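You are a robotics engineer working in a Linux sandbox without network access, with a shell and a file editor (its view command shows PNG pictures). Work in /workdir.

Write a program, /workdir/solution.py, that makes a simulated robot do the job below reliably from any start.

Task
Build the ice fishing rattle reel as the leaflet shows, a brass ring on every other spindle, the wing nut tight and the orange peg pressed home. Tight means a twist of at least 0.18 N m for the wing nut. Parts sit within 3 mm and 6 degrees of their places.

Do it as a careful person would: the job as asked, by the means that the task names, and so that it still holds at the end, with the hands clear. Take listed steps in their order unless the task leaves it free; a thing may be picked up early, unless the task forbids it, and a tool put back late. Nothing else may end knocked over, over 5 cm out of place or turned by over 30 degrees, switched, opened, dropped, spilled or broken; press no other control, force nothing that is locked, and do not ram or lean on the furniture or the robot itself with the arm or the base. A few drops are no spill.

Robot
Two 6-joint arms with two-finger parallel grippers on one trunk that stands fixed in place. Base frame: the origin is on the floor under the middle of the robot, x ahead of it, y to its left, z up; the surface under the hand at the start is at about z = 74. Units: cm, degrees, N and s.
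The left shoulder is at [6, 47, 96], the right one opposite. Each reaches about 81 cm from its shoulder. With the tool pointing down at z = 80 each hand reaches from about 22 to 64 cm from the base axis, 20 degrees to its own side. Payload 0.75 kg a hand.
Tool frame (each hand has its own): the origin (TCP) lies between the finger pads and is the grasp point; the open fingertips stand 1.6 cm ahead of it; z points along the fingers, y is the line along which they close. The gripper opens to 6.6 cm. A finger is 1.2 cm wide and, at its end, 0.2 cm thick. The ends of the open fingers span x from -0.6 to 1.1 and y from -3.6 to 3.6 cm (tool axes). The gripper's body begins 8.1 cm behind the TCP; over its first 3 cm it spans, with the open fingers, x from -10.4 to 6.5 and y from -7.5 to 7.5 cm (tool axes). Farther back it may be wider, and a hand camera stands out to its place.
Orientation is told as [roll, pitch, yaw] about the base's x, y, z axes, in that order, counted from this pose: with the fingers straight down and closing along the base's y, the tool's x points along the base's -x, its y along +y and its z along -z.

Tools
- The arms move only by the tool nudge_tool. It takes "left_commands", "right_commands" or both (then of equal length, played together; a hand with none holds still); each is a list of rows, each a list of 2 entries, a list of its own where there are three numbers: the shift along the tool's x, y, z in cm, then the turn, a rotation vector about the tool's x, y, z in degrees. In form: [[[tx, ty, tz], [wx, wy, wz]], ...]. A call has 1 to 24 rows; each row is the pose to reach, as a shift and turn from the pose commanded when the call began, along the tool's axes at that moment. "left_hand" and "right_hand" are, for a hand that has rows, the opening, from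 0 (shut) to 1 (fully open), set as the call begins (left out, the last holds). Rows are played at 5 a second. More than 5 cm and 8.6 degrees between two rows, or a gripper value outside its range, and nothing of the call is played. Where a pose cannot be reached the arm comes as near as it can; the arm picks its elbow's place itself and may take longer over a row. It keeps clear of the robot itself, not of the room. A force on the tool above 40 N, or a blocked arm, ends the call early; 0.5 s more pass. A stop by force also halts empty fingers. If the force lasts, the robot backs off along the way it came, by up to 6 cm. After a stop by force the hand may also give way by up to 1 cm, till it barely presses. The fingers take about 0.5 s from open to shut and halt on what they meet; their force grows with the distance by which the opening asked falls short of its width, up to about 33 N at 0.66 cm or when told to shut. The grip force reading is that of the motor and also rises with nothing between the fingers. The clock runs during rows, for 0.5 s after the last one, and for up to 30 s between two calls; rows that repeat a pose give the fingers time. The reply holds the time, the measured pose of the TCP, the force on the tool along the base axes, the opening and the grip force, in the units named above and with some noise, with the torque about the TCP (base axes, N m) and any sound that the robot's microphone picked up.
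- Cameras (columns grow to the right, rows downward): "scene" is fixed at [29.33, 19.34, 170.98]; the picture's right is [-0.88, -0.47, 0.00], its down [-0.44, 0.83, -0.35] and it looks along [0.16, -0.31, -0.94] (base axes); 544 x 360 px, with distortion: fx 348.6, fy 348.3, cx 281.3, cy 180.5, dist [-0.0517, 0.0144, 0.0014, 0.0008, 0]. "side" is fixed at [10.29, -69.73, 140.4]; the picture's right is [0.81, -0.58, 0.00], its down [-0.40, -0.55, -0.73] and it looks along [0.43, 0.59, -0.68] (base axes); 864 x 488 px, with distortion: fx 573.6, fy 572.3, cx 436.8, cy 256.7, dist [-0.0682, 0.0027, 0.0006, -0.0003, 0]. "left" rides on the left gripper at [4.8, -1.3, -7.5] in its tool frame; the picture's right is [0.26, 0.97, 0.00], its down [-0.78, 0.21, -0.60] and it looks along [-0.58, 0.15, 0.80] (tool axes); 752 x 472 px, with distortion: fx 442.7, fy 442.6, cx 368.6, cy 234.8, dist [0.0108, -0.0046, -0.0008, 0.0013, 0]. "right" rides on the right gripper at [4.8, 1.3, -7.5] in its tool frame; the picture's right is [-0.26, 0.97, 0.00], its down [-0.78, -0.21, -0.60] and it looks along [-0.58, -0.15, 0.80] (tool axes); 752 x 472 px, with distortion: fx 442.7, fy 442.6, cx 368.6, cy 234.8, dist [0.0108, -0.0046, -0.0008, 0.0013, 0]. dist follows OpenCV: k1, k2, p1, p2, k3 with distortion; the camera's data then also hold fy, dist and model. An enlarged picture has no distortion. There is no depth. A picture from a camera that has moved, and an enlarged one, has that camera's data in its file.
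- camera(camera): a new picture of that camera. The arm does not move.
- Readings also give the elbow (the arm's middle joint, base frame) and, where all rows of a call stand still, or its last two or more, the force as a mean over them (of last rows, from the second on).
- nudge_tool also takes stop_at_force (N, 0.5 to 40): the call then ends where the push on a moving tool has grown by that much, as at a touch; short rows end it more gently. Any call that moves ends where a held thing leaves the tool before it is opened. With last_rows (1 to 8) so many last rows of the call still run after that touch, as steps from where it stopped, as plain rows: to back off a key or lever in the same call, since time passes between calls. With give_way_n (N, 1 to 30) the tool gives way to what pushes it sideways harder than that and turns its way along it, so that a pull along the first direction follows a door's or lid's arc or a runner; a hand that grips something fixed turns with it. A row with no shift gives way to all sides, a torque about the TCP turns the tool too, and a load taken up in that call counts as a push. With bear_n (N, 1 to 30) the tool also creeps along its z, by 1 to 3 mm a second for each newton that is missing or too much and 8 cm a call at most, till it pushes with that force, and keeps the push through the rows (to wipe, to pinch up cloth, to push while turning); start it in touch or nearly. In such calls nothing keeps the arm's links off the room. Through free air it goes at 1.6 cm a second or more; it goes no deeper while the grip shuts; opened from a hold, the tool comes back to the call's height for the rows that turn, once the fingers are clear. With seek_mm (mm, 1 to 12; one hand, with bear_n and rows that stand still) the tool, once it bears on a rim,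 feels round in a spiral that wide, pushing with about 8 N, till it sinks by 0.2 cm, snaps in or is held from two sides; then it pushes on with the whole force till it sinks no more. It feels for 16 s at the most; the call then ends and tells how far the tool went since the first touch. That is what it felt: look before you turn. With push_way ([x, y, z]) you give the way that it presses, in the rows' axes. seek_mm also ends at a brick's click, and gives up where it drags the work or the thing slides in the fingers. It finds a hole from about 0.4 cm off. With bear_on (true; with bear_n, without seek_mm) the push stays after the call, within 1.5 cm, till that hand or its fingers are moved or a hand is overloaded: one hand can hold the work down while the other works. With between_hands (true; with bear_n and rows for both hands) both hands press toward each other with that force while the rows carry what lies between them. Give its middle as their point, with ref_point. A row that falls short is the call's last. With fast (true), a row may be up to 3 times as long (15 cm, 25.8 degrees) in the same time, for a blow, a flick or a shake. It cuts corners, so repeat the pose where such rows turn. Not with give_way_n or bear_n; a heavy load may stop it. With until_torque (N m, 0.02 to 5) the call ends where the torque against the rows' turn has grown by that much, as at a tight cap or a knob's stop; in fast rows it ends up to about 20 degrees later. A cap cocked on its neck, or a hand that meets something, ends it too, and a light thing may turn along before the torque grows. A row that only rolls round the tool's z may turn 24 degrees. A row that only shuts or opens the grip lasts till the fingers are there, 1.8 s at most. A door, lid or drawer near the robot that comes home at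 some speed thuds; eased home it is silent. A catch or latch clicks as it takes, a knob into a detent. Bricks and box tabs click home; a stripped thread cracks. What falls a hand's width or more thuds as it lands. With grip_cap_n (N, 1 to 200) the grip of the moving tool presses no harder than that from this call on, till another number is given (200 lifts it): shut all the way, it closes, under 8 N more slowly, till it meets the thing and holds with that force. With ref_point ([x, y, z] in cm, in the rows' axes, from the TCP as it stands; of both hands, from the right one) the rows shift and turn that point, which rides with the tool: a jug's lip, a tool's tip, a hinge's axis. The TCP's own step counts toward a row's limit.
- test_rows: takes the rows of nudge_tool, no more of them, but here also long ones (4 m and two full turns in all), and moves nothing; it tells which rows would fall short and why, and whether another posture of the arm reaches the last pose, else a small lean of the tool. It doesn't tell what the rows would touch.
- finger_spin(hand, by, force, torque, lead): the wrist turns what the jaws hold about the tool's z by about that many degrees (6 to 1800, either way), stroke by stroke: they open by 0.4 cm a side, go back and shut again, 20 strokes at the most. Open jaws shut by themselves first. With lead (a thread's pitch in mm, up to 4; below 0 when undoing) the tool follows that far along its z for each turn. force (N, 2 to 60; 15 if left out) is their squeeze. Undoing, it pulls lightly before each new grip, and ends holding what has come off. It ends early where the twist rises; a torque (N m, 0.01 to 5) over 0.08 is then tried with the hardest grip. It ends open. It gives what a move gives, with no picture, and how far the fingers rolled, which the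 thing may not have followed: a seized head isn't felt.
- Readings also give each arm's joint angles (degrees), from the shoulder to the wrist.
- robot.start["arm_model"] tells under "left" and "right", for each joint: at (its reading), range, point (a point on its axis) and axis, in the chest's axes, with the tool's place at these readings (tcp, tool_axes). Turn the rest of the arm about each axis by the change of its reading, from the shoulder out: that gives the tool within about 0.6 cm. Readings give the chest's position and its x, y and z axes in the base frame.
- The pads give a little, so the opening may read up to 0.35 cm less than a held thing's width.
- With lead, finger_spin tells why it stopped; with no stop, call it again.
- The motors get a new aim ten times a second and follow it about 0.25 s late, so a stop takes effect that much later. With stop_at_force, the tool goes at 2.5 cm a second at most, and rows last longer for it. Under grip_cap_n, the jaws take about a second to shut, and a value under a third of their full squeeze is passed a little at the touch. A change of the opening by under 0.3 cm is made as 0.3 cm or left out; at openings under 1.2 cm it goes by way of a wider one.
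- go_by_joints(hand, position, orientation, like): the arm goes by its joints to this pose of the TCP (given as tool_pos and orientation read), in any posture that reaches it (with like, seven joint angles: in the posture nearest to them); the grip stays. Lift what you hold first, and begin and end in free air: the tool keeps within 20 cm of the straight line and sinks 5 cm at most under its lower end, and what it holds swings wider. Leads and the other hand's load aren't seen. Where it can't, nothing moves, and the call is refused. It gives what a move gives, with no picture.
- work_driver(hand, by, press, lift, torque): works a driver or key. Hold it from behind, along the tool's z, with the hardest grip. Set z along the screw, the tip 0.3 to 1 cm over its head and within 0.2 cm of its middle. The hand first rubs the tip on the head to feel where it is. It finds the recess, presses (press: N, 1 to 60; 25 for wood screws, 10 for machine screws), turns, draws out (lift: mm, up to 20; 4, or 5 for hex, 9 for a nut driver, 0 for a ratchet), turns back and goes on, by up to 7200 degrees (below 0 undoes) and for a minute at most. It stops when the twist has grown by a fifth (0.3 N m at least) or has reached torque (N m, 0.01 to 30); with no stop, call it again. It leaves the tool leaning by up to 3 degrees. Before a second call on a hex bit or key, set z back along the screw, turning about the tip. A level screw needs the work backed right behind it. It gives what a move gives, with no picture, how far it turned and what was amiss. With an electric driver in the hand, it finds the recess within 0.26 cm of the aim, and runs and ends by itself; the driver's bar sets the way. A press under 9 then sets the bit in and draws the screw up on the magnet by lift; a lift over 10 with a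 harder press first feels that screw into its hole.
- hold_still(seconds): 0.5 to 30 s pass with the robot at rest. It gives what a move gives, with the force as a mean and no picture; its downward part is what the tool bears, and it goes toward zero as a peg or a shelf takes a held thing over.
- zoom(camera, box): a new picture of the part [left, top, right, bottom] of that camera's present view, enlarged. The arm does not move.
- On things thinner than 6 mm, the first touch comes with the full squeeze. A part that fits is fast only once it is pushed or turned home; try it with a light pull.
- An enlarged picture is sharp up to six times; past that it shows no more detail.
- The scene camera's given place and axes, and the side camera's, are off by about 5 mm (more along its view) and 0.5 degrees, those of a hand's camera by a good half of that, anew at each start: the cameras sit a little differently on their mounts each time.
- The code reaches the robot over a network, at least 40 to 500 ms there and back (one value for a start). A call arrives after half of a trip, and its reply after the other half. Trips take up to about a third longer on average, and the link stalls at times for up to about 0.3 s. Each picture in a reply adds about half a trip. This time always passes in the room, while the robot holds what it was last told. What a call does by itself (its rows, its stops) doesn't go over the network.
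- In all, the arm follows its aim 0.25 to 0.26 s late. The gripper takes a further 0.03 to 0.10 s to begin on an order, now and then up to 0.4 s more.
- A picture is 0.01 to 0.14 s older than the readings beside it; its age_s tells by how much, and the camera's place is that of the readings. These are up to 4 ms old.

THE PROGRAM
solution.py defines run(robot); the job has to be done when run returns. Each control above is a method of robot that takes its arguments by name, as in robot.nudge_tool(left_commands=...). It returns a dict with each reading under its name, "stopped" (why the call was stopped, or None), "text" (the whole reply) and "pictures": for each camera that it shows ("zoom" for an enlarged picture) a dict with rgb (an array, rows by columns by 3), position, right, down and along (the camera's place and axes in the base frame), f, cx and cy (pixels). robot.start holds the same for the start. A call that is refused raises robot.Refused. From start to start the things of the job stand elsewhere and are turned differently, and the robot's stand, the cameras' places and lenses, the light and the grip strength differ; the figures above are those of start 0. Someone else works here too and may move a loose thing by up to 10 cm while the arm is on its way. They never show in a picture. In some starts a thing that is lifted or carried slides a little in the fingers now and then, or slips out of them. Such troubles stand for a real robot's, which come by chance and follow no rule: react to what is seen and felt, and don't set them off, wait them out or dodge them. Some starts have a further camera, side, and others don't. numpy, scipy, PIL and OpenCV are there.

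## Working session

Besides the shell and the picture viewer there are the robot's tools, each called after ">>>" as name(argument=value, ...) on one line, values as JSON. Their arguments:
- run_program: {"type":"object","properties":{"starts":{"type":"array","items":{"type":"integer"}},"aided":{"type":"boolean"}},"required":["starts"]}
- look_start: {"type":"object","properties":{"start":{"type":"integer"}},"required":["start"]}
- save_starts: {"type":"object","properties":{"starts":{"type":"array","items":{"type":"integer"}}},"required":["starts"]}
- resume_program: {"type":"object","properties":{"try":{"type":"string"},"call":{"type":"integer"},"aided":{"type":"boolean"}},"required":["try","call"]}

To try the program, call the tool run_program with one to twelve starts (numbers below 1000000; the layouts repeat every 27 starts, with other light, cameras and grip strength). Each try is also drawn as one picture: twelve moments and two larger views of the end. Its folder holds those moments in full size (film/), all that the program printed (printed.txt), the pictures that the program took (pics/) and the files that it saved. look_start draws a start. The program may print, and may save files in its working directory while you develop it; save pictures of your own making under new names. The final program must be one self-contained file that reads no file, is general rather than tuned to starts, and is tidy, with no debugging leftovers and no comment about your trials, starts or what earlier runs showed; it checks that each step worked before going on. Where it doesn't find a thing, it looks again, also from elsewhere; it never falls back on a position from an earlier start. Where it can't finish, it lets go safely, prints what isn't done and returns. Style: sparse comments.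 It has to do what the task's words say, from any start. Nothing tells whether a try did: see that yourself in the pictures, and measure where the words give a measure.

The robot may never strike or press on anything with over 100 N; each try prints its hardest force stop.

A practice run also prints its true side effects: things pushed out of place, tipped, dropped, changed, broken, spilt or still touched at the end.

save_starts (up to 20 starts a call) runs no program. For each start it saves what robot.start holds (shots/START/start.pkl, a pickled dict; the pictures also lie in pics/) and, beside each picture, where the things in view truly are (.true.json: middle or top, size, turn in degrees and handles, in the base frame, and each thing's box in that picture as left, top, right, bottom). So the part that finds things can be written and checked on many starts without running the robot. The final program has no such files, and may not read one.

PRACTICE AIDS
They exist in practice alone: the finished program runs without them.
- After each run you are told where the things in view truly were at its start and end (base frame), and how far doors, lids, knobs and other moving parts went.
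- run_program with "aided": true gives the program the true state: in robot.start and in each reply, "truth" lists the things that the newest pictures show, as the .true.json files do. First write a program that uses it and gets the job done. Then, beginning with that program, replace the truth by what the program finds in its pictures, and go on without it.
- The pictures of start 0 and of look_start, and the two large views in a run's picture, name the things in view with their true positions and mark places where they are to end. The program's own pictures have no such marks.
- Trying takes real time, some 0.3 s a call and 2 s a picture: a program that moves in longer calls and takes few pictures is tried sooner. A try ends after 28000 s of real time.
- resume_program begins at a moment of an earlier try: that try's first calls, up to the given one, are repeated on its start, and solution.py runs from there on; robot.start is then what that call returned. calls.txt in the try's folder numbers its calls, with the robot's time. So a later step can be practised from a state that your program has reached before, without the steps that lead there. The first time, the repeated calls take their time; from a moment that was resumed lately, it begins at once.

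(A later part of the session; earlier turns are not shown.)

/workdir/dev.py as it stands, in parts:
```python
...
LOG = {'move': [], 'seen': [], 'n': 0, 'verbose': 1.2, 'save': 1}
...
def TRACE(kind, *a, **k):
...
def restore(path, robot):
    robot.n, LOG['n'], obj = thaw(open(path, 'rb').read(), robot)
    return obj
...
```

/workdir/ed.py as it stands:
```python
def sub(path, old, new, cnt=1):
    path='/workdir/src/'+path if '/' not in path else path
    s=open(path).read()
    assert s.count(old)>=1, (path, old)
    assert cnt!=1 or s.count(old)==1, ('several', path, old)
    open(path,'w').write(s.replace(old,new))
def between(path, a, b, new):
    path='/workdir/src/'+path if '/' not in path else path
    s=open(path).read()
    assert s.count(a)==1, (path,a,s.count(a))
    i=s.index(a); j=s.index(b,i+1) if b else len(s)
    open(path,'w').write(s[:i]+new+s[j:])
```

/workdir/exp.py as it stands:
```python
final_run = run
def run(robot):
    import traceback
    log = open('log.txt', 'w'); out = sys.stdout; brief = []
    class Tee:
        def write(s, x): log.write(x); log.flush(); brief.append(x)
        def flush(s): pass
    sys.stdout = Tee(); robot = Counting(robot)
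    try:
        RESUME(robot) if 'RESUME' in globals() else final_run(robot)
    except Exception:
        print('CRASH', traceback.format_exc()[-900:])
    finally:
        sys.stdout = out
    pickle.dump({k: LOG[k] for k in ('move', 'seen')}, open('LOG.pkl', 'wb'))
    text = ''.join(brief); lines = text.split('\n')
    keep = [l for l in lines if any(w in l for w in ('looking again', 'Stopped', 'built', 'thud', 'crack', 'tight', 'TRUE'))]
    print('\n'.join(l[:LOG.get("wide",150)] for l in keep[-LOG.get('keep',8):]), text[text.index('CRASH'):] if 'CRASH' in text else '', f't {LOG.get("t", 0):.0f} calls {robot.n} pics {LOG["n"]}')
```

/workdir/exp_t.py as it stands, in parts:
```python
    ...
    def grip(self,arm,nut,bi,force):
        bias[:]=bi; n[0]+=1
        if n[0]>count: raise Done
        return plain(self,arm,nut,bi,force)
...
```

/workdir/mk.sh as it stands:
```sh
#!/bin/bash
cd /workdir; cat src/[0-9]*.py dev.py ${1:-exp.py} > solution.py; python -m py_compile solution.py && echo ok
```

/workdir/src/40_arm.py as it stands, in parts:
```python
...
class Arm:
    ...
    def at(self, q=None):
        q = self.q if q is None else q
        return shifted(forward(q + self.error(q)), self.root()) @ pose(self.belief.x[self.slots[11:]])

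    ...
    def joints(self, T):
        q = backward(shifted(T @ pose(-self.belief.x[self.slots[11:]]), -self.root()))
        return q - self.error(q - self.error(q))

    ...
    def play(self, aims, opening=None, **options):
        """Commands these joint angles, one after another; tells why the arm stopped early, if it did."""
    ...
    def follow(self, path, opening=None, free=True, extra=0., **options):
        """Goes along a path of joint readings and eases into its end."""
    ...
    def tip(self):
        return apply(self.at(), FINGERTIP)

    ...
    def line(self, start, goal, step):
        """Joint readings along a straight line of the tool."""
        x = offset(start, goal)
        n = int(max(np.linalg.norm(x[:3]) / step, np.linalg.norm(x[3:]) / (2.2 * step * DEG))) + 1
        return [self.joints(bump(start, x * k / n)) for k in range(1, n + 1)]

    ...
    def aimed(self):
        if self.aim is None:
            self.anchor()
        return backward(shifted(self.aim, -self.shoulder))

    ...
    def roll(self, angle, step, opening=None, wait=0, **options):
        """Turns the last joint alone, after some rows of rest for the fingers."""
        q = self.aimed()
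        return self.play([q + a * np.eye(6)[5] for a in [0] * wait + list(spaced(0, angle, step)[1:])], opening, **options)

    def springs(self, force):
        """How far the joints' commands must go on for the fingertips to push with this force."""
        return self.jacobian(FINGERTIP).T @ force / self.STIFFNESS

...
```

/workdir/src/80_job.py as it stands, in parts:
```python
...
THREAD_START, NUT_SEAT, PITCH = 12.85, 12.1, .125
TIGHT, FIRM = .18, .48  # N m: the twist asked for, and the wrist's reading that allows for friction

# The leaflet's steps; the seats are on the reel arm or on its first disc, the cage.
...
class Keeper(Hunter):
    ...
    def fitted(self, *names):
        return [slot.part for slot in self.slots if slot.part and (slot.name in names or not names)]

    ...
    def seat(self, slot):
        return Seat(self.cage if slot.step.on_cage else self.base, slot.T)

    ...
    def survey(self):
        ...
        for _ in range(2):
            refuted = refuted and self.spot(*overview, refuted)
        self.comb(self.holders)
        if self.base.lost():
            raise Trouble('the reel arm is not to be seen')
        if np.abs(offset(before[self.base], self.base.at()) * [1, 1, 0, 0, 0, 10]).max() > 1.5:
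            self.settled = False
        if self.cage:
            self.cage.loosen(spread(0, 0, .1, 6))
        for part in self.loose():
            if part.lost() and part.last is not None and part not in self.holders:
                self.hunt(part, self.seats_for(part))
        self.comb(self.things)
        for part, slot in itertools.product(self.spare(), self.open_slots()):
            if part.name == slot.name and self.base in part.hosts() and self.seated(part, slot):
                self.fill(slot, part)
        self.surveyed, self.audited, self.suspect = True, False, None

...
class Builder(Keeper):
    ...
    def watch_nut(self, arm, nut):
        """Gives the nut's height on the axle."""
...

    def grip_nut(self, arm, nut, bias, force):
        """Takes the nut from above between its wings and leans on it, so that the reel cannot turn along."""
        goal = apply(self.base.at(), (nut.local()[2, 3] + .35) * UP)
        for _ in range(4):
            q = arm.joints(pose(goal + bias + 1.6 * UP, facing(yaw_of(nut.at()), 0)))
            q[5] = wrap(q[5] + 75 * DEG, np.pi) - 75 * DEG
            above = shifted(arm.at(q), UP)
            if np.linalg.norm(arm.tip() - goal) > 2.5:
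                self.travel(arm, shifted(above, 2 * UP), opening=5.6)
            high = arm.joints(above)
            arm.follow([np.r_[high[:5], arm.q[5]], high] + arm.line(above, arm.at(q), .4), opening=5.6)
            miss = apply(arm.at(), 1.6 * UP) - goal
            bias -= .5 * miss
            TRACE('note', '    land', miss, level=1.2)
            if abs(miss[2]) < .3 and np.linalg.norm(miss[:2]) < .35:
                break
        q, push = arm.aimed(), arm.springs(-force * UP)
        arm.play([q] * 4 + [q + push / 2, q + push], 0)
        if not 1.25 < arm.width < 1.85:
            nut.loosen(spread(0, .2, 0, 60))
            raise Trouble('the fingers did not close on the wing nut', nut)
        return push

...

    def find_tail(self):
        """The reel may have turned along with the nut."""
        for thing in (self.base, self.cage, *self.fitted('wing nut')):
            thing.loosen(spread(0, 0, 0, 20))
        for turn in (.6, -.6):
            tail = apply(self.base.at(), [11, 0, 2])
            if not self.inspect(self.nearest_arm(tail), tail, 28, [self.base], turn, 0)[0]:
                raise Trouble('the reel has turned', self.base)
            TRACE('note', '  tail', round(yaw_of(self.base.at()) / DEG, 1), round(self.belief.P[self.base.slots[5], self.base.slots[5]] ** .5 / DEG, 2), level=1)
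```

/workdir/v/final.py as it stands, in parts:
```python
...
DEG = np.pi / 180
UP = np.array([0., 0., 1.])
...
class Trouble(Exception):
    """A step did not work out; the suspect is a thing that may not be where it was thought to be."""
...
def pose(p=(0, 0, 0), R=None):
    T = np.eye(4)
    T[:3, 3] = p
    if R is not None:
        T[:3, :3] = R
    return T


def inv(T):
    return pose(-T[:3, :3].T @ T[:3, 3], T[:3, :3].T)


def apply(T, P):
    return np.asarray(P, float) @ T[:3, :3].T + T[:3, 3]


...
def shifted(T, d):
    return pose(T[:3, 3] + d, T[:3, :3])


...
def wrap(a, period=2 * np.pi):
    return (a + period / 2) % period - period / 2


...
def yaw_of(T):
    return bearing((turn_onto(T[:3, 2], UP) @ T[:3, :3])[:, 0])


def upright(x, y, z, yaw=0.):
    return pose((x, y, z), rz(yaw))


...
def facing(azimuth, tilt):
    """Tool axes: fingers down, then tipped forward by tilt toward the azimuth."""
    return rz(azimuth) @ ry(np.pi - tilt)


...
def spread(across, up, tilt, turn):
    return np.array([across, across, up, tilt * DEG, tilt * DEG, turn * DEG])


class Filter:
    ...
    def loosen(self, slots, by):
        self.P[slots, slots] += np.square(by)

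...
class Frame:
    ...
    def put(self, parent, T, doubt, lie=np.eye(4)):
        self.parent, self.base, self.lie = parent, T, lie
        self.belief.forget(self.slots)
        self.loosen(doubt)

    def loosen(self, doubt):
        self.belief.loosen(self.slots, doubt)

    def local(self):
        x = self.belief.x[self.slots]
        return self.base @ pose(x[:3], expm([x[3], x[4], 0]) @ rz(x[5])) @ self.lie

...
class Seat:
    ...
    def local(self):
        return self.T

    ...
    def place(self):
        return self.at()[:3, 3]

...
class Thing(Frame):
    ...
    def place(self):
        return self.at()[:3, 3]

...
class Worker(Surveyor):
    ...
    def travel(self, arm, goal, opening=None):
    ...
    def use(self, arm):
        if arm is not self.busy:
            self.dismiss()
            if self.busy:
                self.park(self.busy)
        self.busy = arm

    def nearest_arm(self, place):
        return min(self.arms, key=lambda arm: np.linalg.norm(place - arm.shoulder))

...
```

```bash
cd /workdir
cat > t.py <<'E'
from ed import *
f='src/80_job.py'
between(f,"    def grip_nut(self, arm, nut, bias, force):","    def find_tail(self):",'''    def grip_nut(self, arm, nut, bias, force, ahead=0.):
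        """Takes the nut from above between its wings and leans on it, so that the reel cannot turn along."""
        goal = apply(self.base.at(), (nut.local()[2, 3] + .58) * UP)
        for _ in range(5):
            q = arm.joints(pose(goal + bias + 1.6 * UP, facing(yaw_of(nut.at()) - ahead, 0)))
            q[5] = wrap(q[5] + 75 * DEG, np.pi) - 75 * DEG
            above = shifted(arm.at(q), UP)
            if np.linalg.norm(arm.tip() - goal) > 2.5:
                self.travel(arm, shifted(above, 2 * UP), opening=5.6)
            high = arm.joints(above)
            arm.follow([np.r_[high[:5], arm.q[5]], high] + arm.line(above, arm.at(q), .4), opening=5.6)
            miss = apply(arm.at(), 1.6 * UP) - goal
            bias -= .5 * miss
            TRACE('note', '    land', miss, level=1.2)
            if abs(miss[2]) < .17 and np.linalg.norm(miss[:2]) < .3:
                break
        q, push = arm.aimed(), arm.springs(-force * UP)
        arm.play([q] * 4 + [q + push / 2, q + push], 0)
        if not 1.25 < arm.width < 1.95:
            nut.loosen(spread(0, .2, 0, 60))
            raise Trouble('the fingers did not close on the wing nut', nut)
        return push

    def end_stroke(self, arm, nut, push, turn, doubt):
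        """Takes the weight off the nut, which has gone on by about this turn."""
        height = max(NUT_SEAT, nut.local()[2, 3] - PITCH * turn / (2 * np.pi))
        nut.put(self.base, upright(0, 0, height, yaw_of(nut.local()) - turn), spread(.02, .1, 1, doubt))
        if arm.aim is not None:
            arm.play([arm.aimed() - push / 2, arm.aimed() - push])

    def run_down(self, arm, nut, bias):
        """Turns the nut in long strokes till it goes hard near its seat."""
        hard = False
        for stroke in range(30):
            if stroke % 3 == 0 or hard:
                arm.grip(5.6, rows=2)
                if self.watch_nut(arm, nut) < NUT_SEAT + .25 and hard:
                    return
            push, start = self.grip_nut(arm, nut, bias, 8), arm.q[5]
            hard = bool(arm.roll(100 * DEG - start, 12 * DEG, until_torque=.14))
            TRACE('note', '  stroke', stroke, round((arm.q[5] - start) / DEG), arm.width, 'z %.2f' % arm.tip()[2], hard, level=1.2)
            self.end_stroke(arm, nut, push, arm.q[5] - start - 10 * DEG * hard, 20 if hard else 6)
        raise Trouble('the wing nut does not run down')

    def tighten(self, arm, nut, bias, force):
        """One short stroke in small steps; gives the twist that the wrist read at its end.

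        It ends before the fingertips sink onto the collar, as their push there would ease the nut.
        """
        push, start, twists = self.grip_nut(arm, nut, bias, force, 22 * DEG), arm.q[5], [0., 0.]
        floor = apply(self.base.at(), (NUT_SEAT + .08) * UP)[2]
        for _ in range(10):
            if arm.roll((5 if twists[-1] < .26 else 3) * DEG, 2.5 * DEG):
                break
            twists.append(arm.reply[arm.side + '_ft_torque'][2])
            TRACE('note', '    turn %.0f z %.2f w %.2f' % ((arm.q[5] - start) / DEG, arm.tip()[2] - floor, arm.width), twists[-1], level=1.2)
            if min(twists[-2:]) > FIRM or twists[-1] > FIRM + .15 or arm.tip()[2] < floor:
                break
        turn = arm.q[5] - start
        arm.roll(-2 * DEG, 2 * DEG)
        self.end_stroke(arm, nut, push, turn - 8 * DEG, 12)
        arm.grip(5.6, rows=2)
        return max(min(twists[-2:]), twists[-1] - .15)

    def screw_down(self):
        nut = self.fitted('wing nut')[0]
        arm, bias, force = self.nearest_arm(nut.place()), np.zeros(3), 11
        if np.linalg.norm((nut.place() - arm.shoulder)[:2]) > 57.5:
            raise Trouble('the reel stands too far away for turning the nut')
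        self.use(arm)
        self.run_down(arm, nut, bias)
        for _ in range(12):
            before = yaw_of(self.cage.at())
            twist = self.tighten(arm, nut, bias, force)
            down = self.watch_nut(arm, nut) < NUT_SEAT + .2
            dragged = wrap(before - yaw_of(self.cage.at())) > 7 * DEG
            TRACE('note', '  tight?', 'twist %.2f' % twist, 'cage', round(wrap(before - yaw_of(self.cage.at())) / DEG), 'nut', round(yaw_of(inv(self.cage.at()) @ nut.at()) / DEG), 'force', force, level=1)
            if down and twist > (TIGHT + .1 if dragged else FIRM):
                self.tight = True
                return self.find_tail()
            force = min(force + 3 * dragged, 17)
        raise Trouble('the wing nut did not come tight')

''')
sub(f,"TIGHT, FIRM = .18, .48  # N m: the twist asked for, and the wrist's reading that allows for friction\n","TIGHT, FIRM = .18, .35  # N m: the twist that is asked for, and the reading that is aimed at\n")
sub(f,"        self.cage.loosen(spread(0, 0, .1, 6))\n        nut.loosen(spread(.02, .12, 1, 10))","        self.cage.loosen(spread(0, 0, .1, 10))\n        nut.loosen(spread(.02, .12, 1, 10))")
E
PYTHONPATH=/workdir python t.py; cat exp_full.py > exp_t.py; cat >> exp_t.py <<'E'
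def RESUME(robot):
    b=restore('/workdir/runs/056_start%d/ck_%d.pkl'%CASE,robot); LOG['keep']=6
    b.screw_down()
CASE=(340,310)
E
./mk.sh exp_t.py
```

```text
ok
```

>>> resume_program(try="056_start340", call=310)

```text
start 340: the program ran to its end; ended at 929 s after 100 calls; force stops 0; side effects: none; picture: runs/066_start340/film.png
truly, at the start (base frame, cm): reel arm middle [46.9, -5.9, 80.5], turned 93.0 degrees; nylon spacer middle [26.7, 14.8, 74.6], turned -154.0 degrees; reel disc middle [41.7, 20.9, 75.2], turned -7.0 degrees; reel disc middle [59.6, 15.2, 75.2], turned 94.0 degrees; hub sleeve middle [26.0, 3.6, 75.6], turned -144.0 degrees; cage spindle middle [41.9, -23.4, 78.5], turned -68.0 degrees; cage spindle middle [45.9, -21.7, 78.5], turned -68.0 degrees; cage spindle middle [43.3, -27.1, 78.5], turned -68.0 degrees; cage spindle middle [47.4, -25.5, 78.5], turned -68.0 degrees; cage spindle middle [44.8, -30.8, 78.5], turned -68.0 degrees; cage spindle middle [48.9, -29.2, 78.5], turned -68.0 degrees; rattle ring middle [63.0, 3.9, 74.6], turned 72.0 degrees; rattle ring middle [61.0, -18.3, 74.6], turned -69.0 degrees; rattle ring middle [58.1, -12.0, 74.6], turned 49.0 degrees; drag washer middle [33.3, -18.3, 76.2], turned -103.0 degrees; steel collar middle [32.3, -22.7, 76.2], turned -103.0 degrees
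truly, at the end (base frame, cm): reel arm middle [42.4, -5.2, 80.5], turned 97.0 degrees; reel disc middle [43.2, -11.0, 84.0], turned 76.0 degrees; reel disc middle [43.2, -11.0, 78.4], turned 77.0 degrees; cage spindle middle [39.0, -12.2, 80.5], turned -71.0 degrees; cage spindle middle [44.3, -6.7, 80.5], turned -10.0 degrees; cage spindle middle [42.2, -15.3, 80.5], turned -58.0 degrees; cage spindle middle [40.1, -8.0, 80.5], turned -90.0 degrees; rattle ring middle [40.1, -8.0, 78.8], turned -130.0 degrees; rattle ring middle [47.5, -9.9, 78.8], turned 20.0 degrees; drag washer middle [43.2, -11.0, 85.4], turned -153.0 degrees; steel collar middle [43.2, -11.0, 85.8], turned -140.0 degrees; wing nut middle [43.2, -11.0, 87.1], turned 51.0 degrees; line guide peg middle [42.5, -37.4, 74.8], turned -128.0 degrees; parts board middle [32.3, -23.2, 75.4], turned -103.0 degrees; spindle stand middle [45.4, -26.3, 75.1], turned -68.0 degrees; leaflet middle [78.0, 1.5, 87.3], turned -88.0 degrees
  tight? twist 0.27 cage 1 nut 45 force 11
  tight? twist 0.36 cage 0 nut 35 force 11  t 928 calls 410 pics 74
```

```bash
cd /workdir; d=$(ls -d runs/06*_start340 | tail -1); grep -c land $d/log.txt; grep -v land $d/log.txt | tail -48 | cut -c1-120;  sed -i 's/^CASE=.*/CASE=(345,318)/' exp_t.py; ./mk.sh exp_t.py
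```

```text
15
  nut at [ 0.   -0.02 12.88] base [ 43.08 -11.22]
  stroke 0 182 1.5 z 87.30 False
  stroke 1 180 1.52 z 87.23 False
  stroke 2 180 1.52 z 87.15 False
  nut at [-0.01  0.03 12.71] base [ 43.09 -11.22]
  stroke 3 178 1.47 z 87.18 False
  stroke 4 180 1.52 z 87.02 False
  stroke 5 180 1.5 z 86.98 False
  nut at [-0.    0.02 12.52] base [ 43.1  -11.24]
  stroke 6 179 1.52 z 86.83 False
  stroke 7 180 1.47 z 86.95 False
  stroke 8 180 1.54 z 86.64 False
  nut at [-0.    0.01 12.33] base [ 43.08 -11.22]
  stroke 9 180 1.47 z 86.85 False
  stroke 10 179 1.52 z 86.61 False
  stroke 11 180 1.52 z 86.58 False
  nut at [-0.    0.01 12.15] base [ 43.11 -11.22]
  stroke 12 49 1.5 z 86.53 True
  nut at [-0.    0.01 12.11] base [ 43.12 -11.22]
    turn 4 z 0.27 w 1.54 0.18
    turn 8 z 0.27 w 1.54 0.21
    turn 14 z 0.24 w 1.54 0.21
    turn 19 z 0.19 w 1.56 0.17
    turn 24 z 0.16 w 1.56 0.12
    turn 29 z 0.14 w 1.56 0.17
    turn 33 z 0.14 w 1.56 0.25
    turn 38 z 0.13 w 1.56 0.25
    turn 43 z 0.11 w 1.56 0.27
    turn 46 z 0.11 w 1.56 0.3
  nut at [-0.01 -0.   12.08] base [ 43.09 -11.24]
  tight? twist 0.27 cage 1 nut 45 force 11
    turn 4 z 0.31 w 1.52 0.16
    turn 9 z 0.27 w 1.54 0.12
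    turn 13 z 0.23 w 1.54 0.21
    turn 18 z 0.23 w 1.54 0.32
    turn 21 z 0.23 w 1.54 0.31
    turn 23 z 0.22 w 1.56 0.36
    turn 26 z 0.22 w 1.56 0.38
  nut at [-0.02 -0.   12.08] base [ 43.08 -11.26]
  tight? twist 0.36 cage 0 nut 35 force 11
  tail 97.5 0.34
  tail 97.4 0.29
ok
```

>>> resume_program(try="056_start345", call=318)

```text
start 345: the program ran to its end; ended at 1083 s after 108 calls; force stops 0; side effects: none; picture: runs/067_start345/film.png
truly, at the start (base frame, cm): reel arm middle [41.2, 2.9, 80.5], turned -174.0 degrees; nylon spacer middle [28.7, -13.1, 74.6], turned -30.0 degrees; reel disc middle [38.9, 17.8, 75.2], turned -89.0 degrees; reel disc middle [53.7, 23.1, 75.2], turned 99.0 degrees; hub sleeve middle [25.0, 3.2, 75.6], turned -147.0 degrees; cage spindle middle [42.1, -19.7, 78.5], turned -99.0 degrees; cage spindle middle [46.4, -20.4, 78.5], turned -99.0 degrees; cage spindle middle [41.5, -23.6, 78.5], turned -99.0 degrees; cage spindle middle [45.8, -24.3, 78.5], turned -99.0 degrees; cage spindle middle [40.8, -27.6, 78.5], turned -99.0 degrees; cage spindle middle [45.2, -28.3, 78.5], turned -99.0 degrees; rattle ring middle [28.2, -17.9, 74.6], turned -6.0 degrees; rattle ring middle [44.3, -12.8, 74.6], turned -154.0 degrees; rattle ring middle [25.6, -45.4, 74.6], turned -120.0 degrees; drag washer middle [23.1, -22.6, 76.2], turned -91.0 degrees; steel collar middle [23.0, -27.1, 76.2], turned -91.0 degrees
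truly, at the end (base frame, cm): reel arm middle [37.0, -2.9, 80.5], turned -93.0 degrees; reel disc middle [37.4, 2.9, 78.4], turned -96.0 degrees; reel disc middle [37.3, 2.9, 84.0], turned 83.0 degrees; cage spindle middle [40.9, 0.3, 80.5], turned -83.0 degrees; cage spindle middle [36.9, -1.5, 80.5], turned -83.0 degrees; cage spindle middle [41.4, 4.7, 80.5], turned -156.0 degrees; cage spindle middle [33.3, 1.1, 80.5], turned -65.0 degrees; cage spindle middle [37.9, 7.3, 80.5], turned -96.0 degrees; cage spindle middle [33.8, 5.5, 80.5], turned -143.0 degrees; rattle ring middle [36.9, -1.5, 78.8], turned 173.0 degrees; drag washer middle [37.4, 2.9, 85.4], turned 146.0 degrees; steel collar middle [37.3, 2.9, 85.8], turned 145.0 degrees; wing nut middle [37.3, 3.0, 87.1], turned -115.0 degrees; line guide peg middle [34.6, -33.9, 74.8], turned -142.0 degrees; spindle stand middle [43.6, -23.9, 75.1], turned -99.0 degrees; parts board middle [23.0, -27.6, 75.4], turned -91.0 degrees
  tight? twist 0.34 cage 1 nut -133 force 11
  tight? twist 0.38 cage 0 nut -139 force 11  t 1082 calls 426 pics 77
```

```bash
cd /workdir; d=$(ls -d runs/06*_start345 | tail -1); grep -c land $d/log.txt; grep -v land $d/log.txt | tail -32 | cut -c1-120
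```

```text
22
  nut at [-0.    0.   12.54] base [37.24  2.65]
  stroke 6 180 1.48 z 86.99 False
  stroke 7 180 1.48 z 86.97 False
  stroke 8 180 1.5 z 86.78 False
  nut at [-0.    0.   12.35] base [37.28  2.61]
  stroke 9 180 1.48 z 86.77 False
  stroke 10 179 1.5 z 86.68 False
  stroke 11 180 1.48 z 86.66 False
  nut at [-0.    0.   12.17] base [37.31  2.65]
  stroke 12 120 1.52 z 86.40 True
  nut at [-0.02  0.   12.14] base [37.37  2.67]
    turn 4 z 0.49 w 1.45 0.23
    turn 9 z 0.49 w 1.45 0.22
    turn 14 z 0.47 w 1.46 0.19
    turn 19 z 0.44 w 1.47 0.21
    turn 23 z 0.44 w 1.47 0.28
    turn 26 z 0.43 w 1.47 0.27
    turn 30 z 0.43 w 1.47 0.32
    turn 32 z 0.43 w 1.47 0.33
    turn 35 z 0.43 w 1.48 0.34
    turn 38 z 0.42 w 1.48 0.34
  nut at [-0.   -0.   12.15] base [37.23  2.72]
  tight? twist 0.34 cage 1 nut -133 force 11
    turn 4 z 0.36 w 1.51 0.14
    turn 8 z 0.30 w 1.53 0.21
    turn 13 z 0.29 w 1.55 0.34
    turn 16 z 0.28 w 1.56 0.38
    turn 18 z 0.28 w 1.57 0.38
  nut at [-0.01 -0.   12.14] base [37.23  2.77]
  tight? twist 0.38 cage 0 nut -139 force 11
  tail -93.9 0.31
  tail -94.0 0.26
```

```bash
cd /workdir; cat > t.py <<'E'
from ed import *
f='src/80_job.py'
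sub(f,'''        """Turns the nut in long strokes till it goes hard near its seat."""
        hard = False
''','''        """Turns the nut in long strokes till, near its seat, it goes hard or sinks no more."""
        hard, height = False, np.inf
''')
sub(f,'''                if self.watch_nut(arm, nut) < NUT_SEAT + .25 and hard:
                    return
''','''                before, height = height, self.watch_nut(arm, nut)
                if height < NUT_SEAT + .25 and (hard or height > before - .08):
                    return
''')
E
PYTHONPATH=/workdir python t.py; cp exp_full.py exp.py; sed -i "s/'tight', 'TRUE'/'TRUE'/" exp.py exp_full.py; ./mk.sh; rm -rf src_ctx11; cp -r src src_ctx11
```

```text
ok
```

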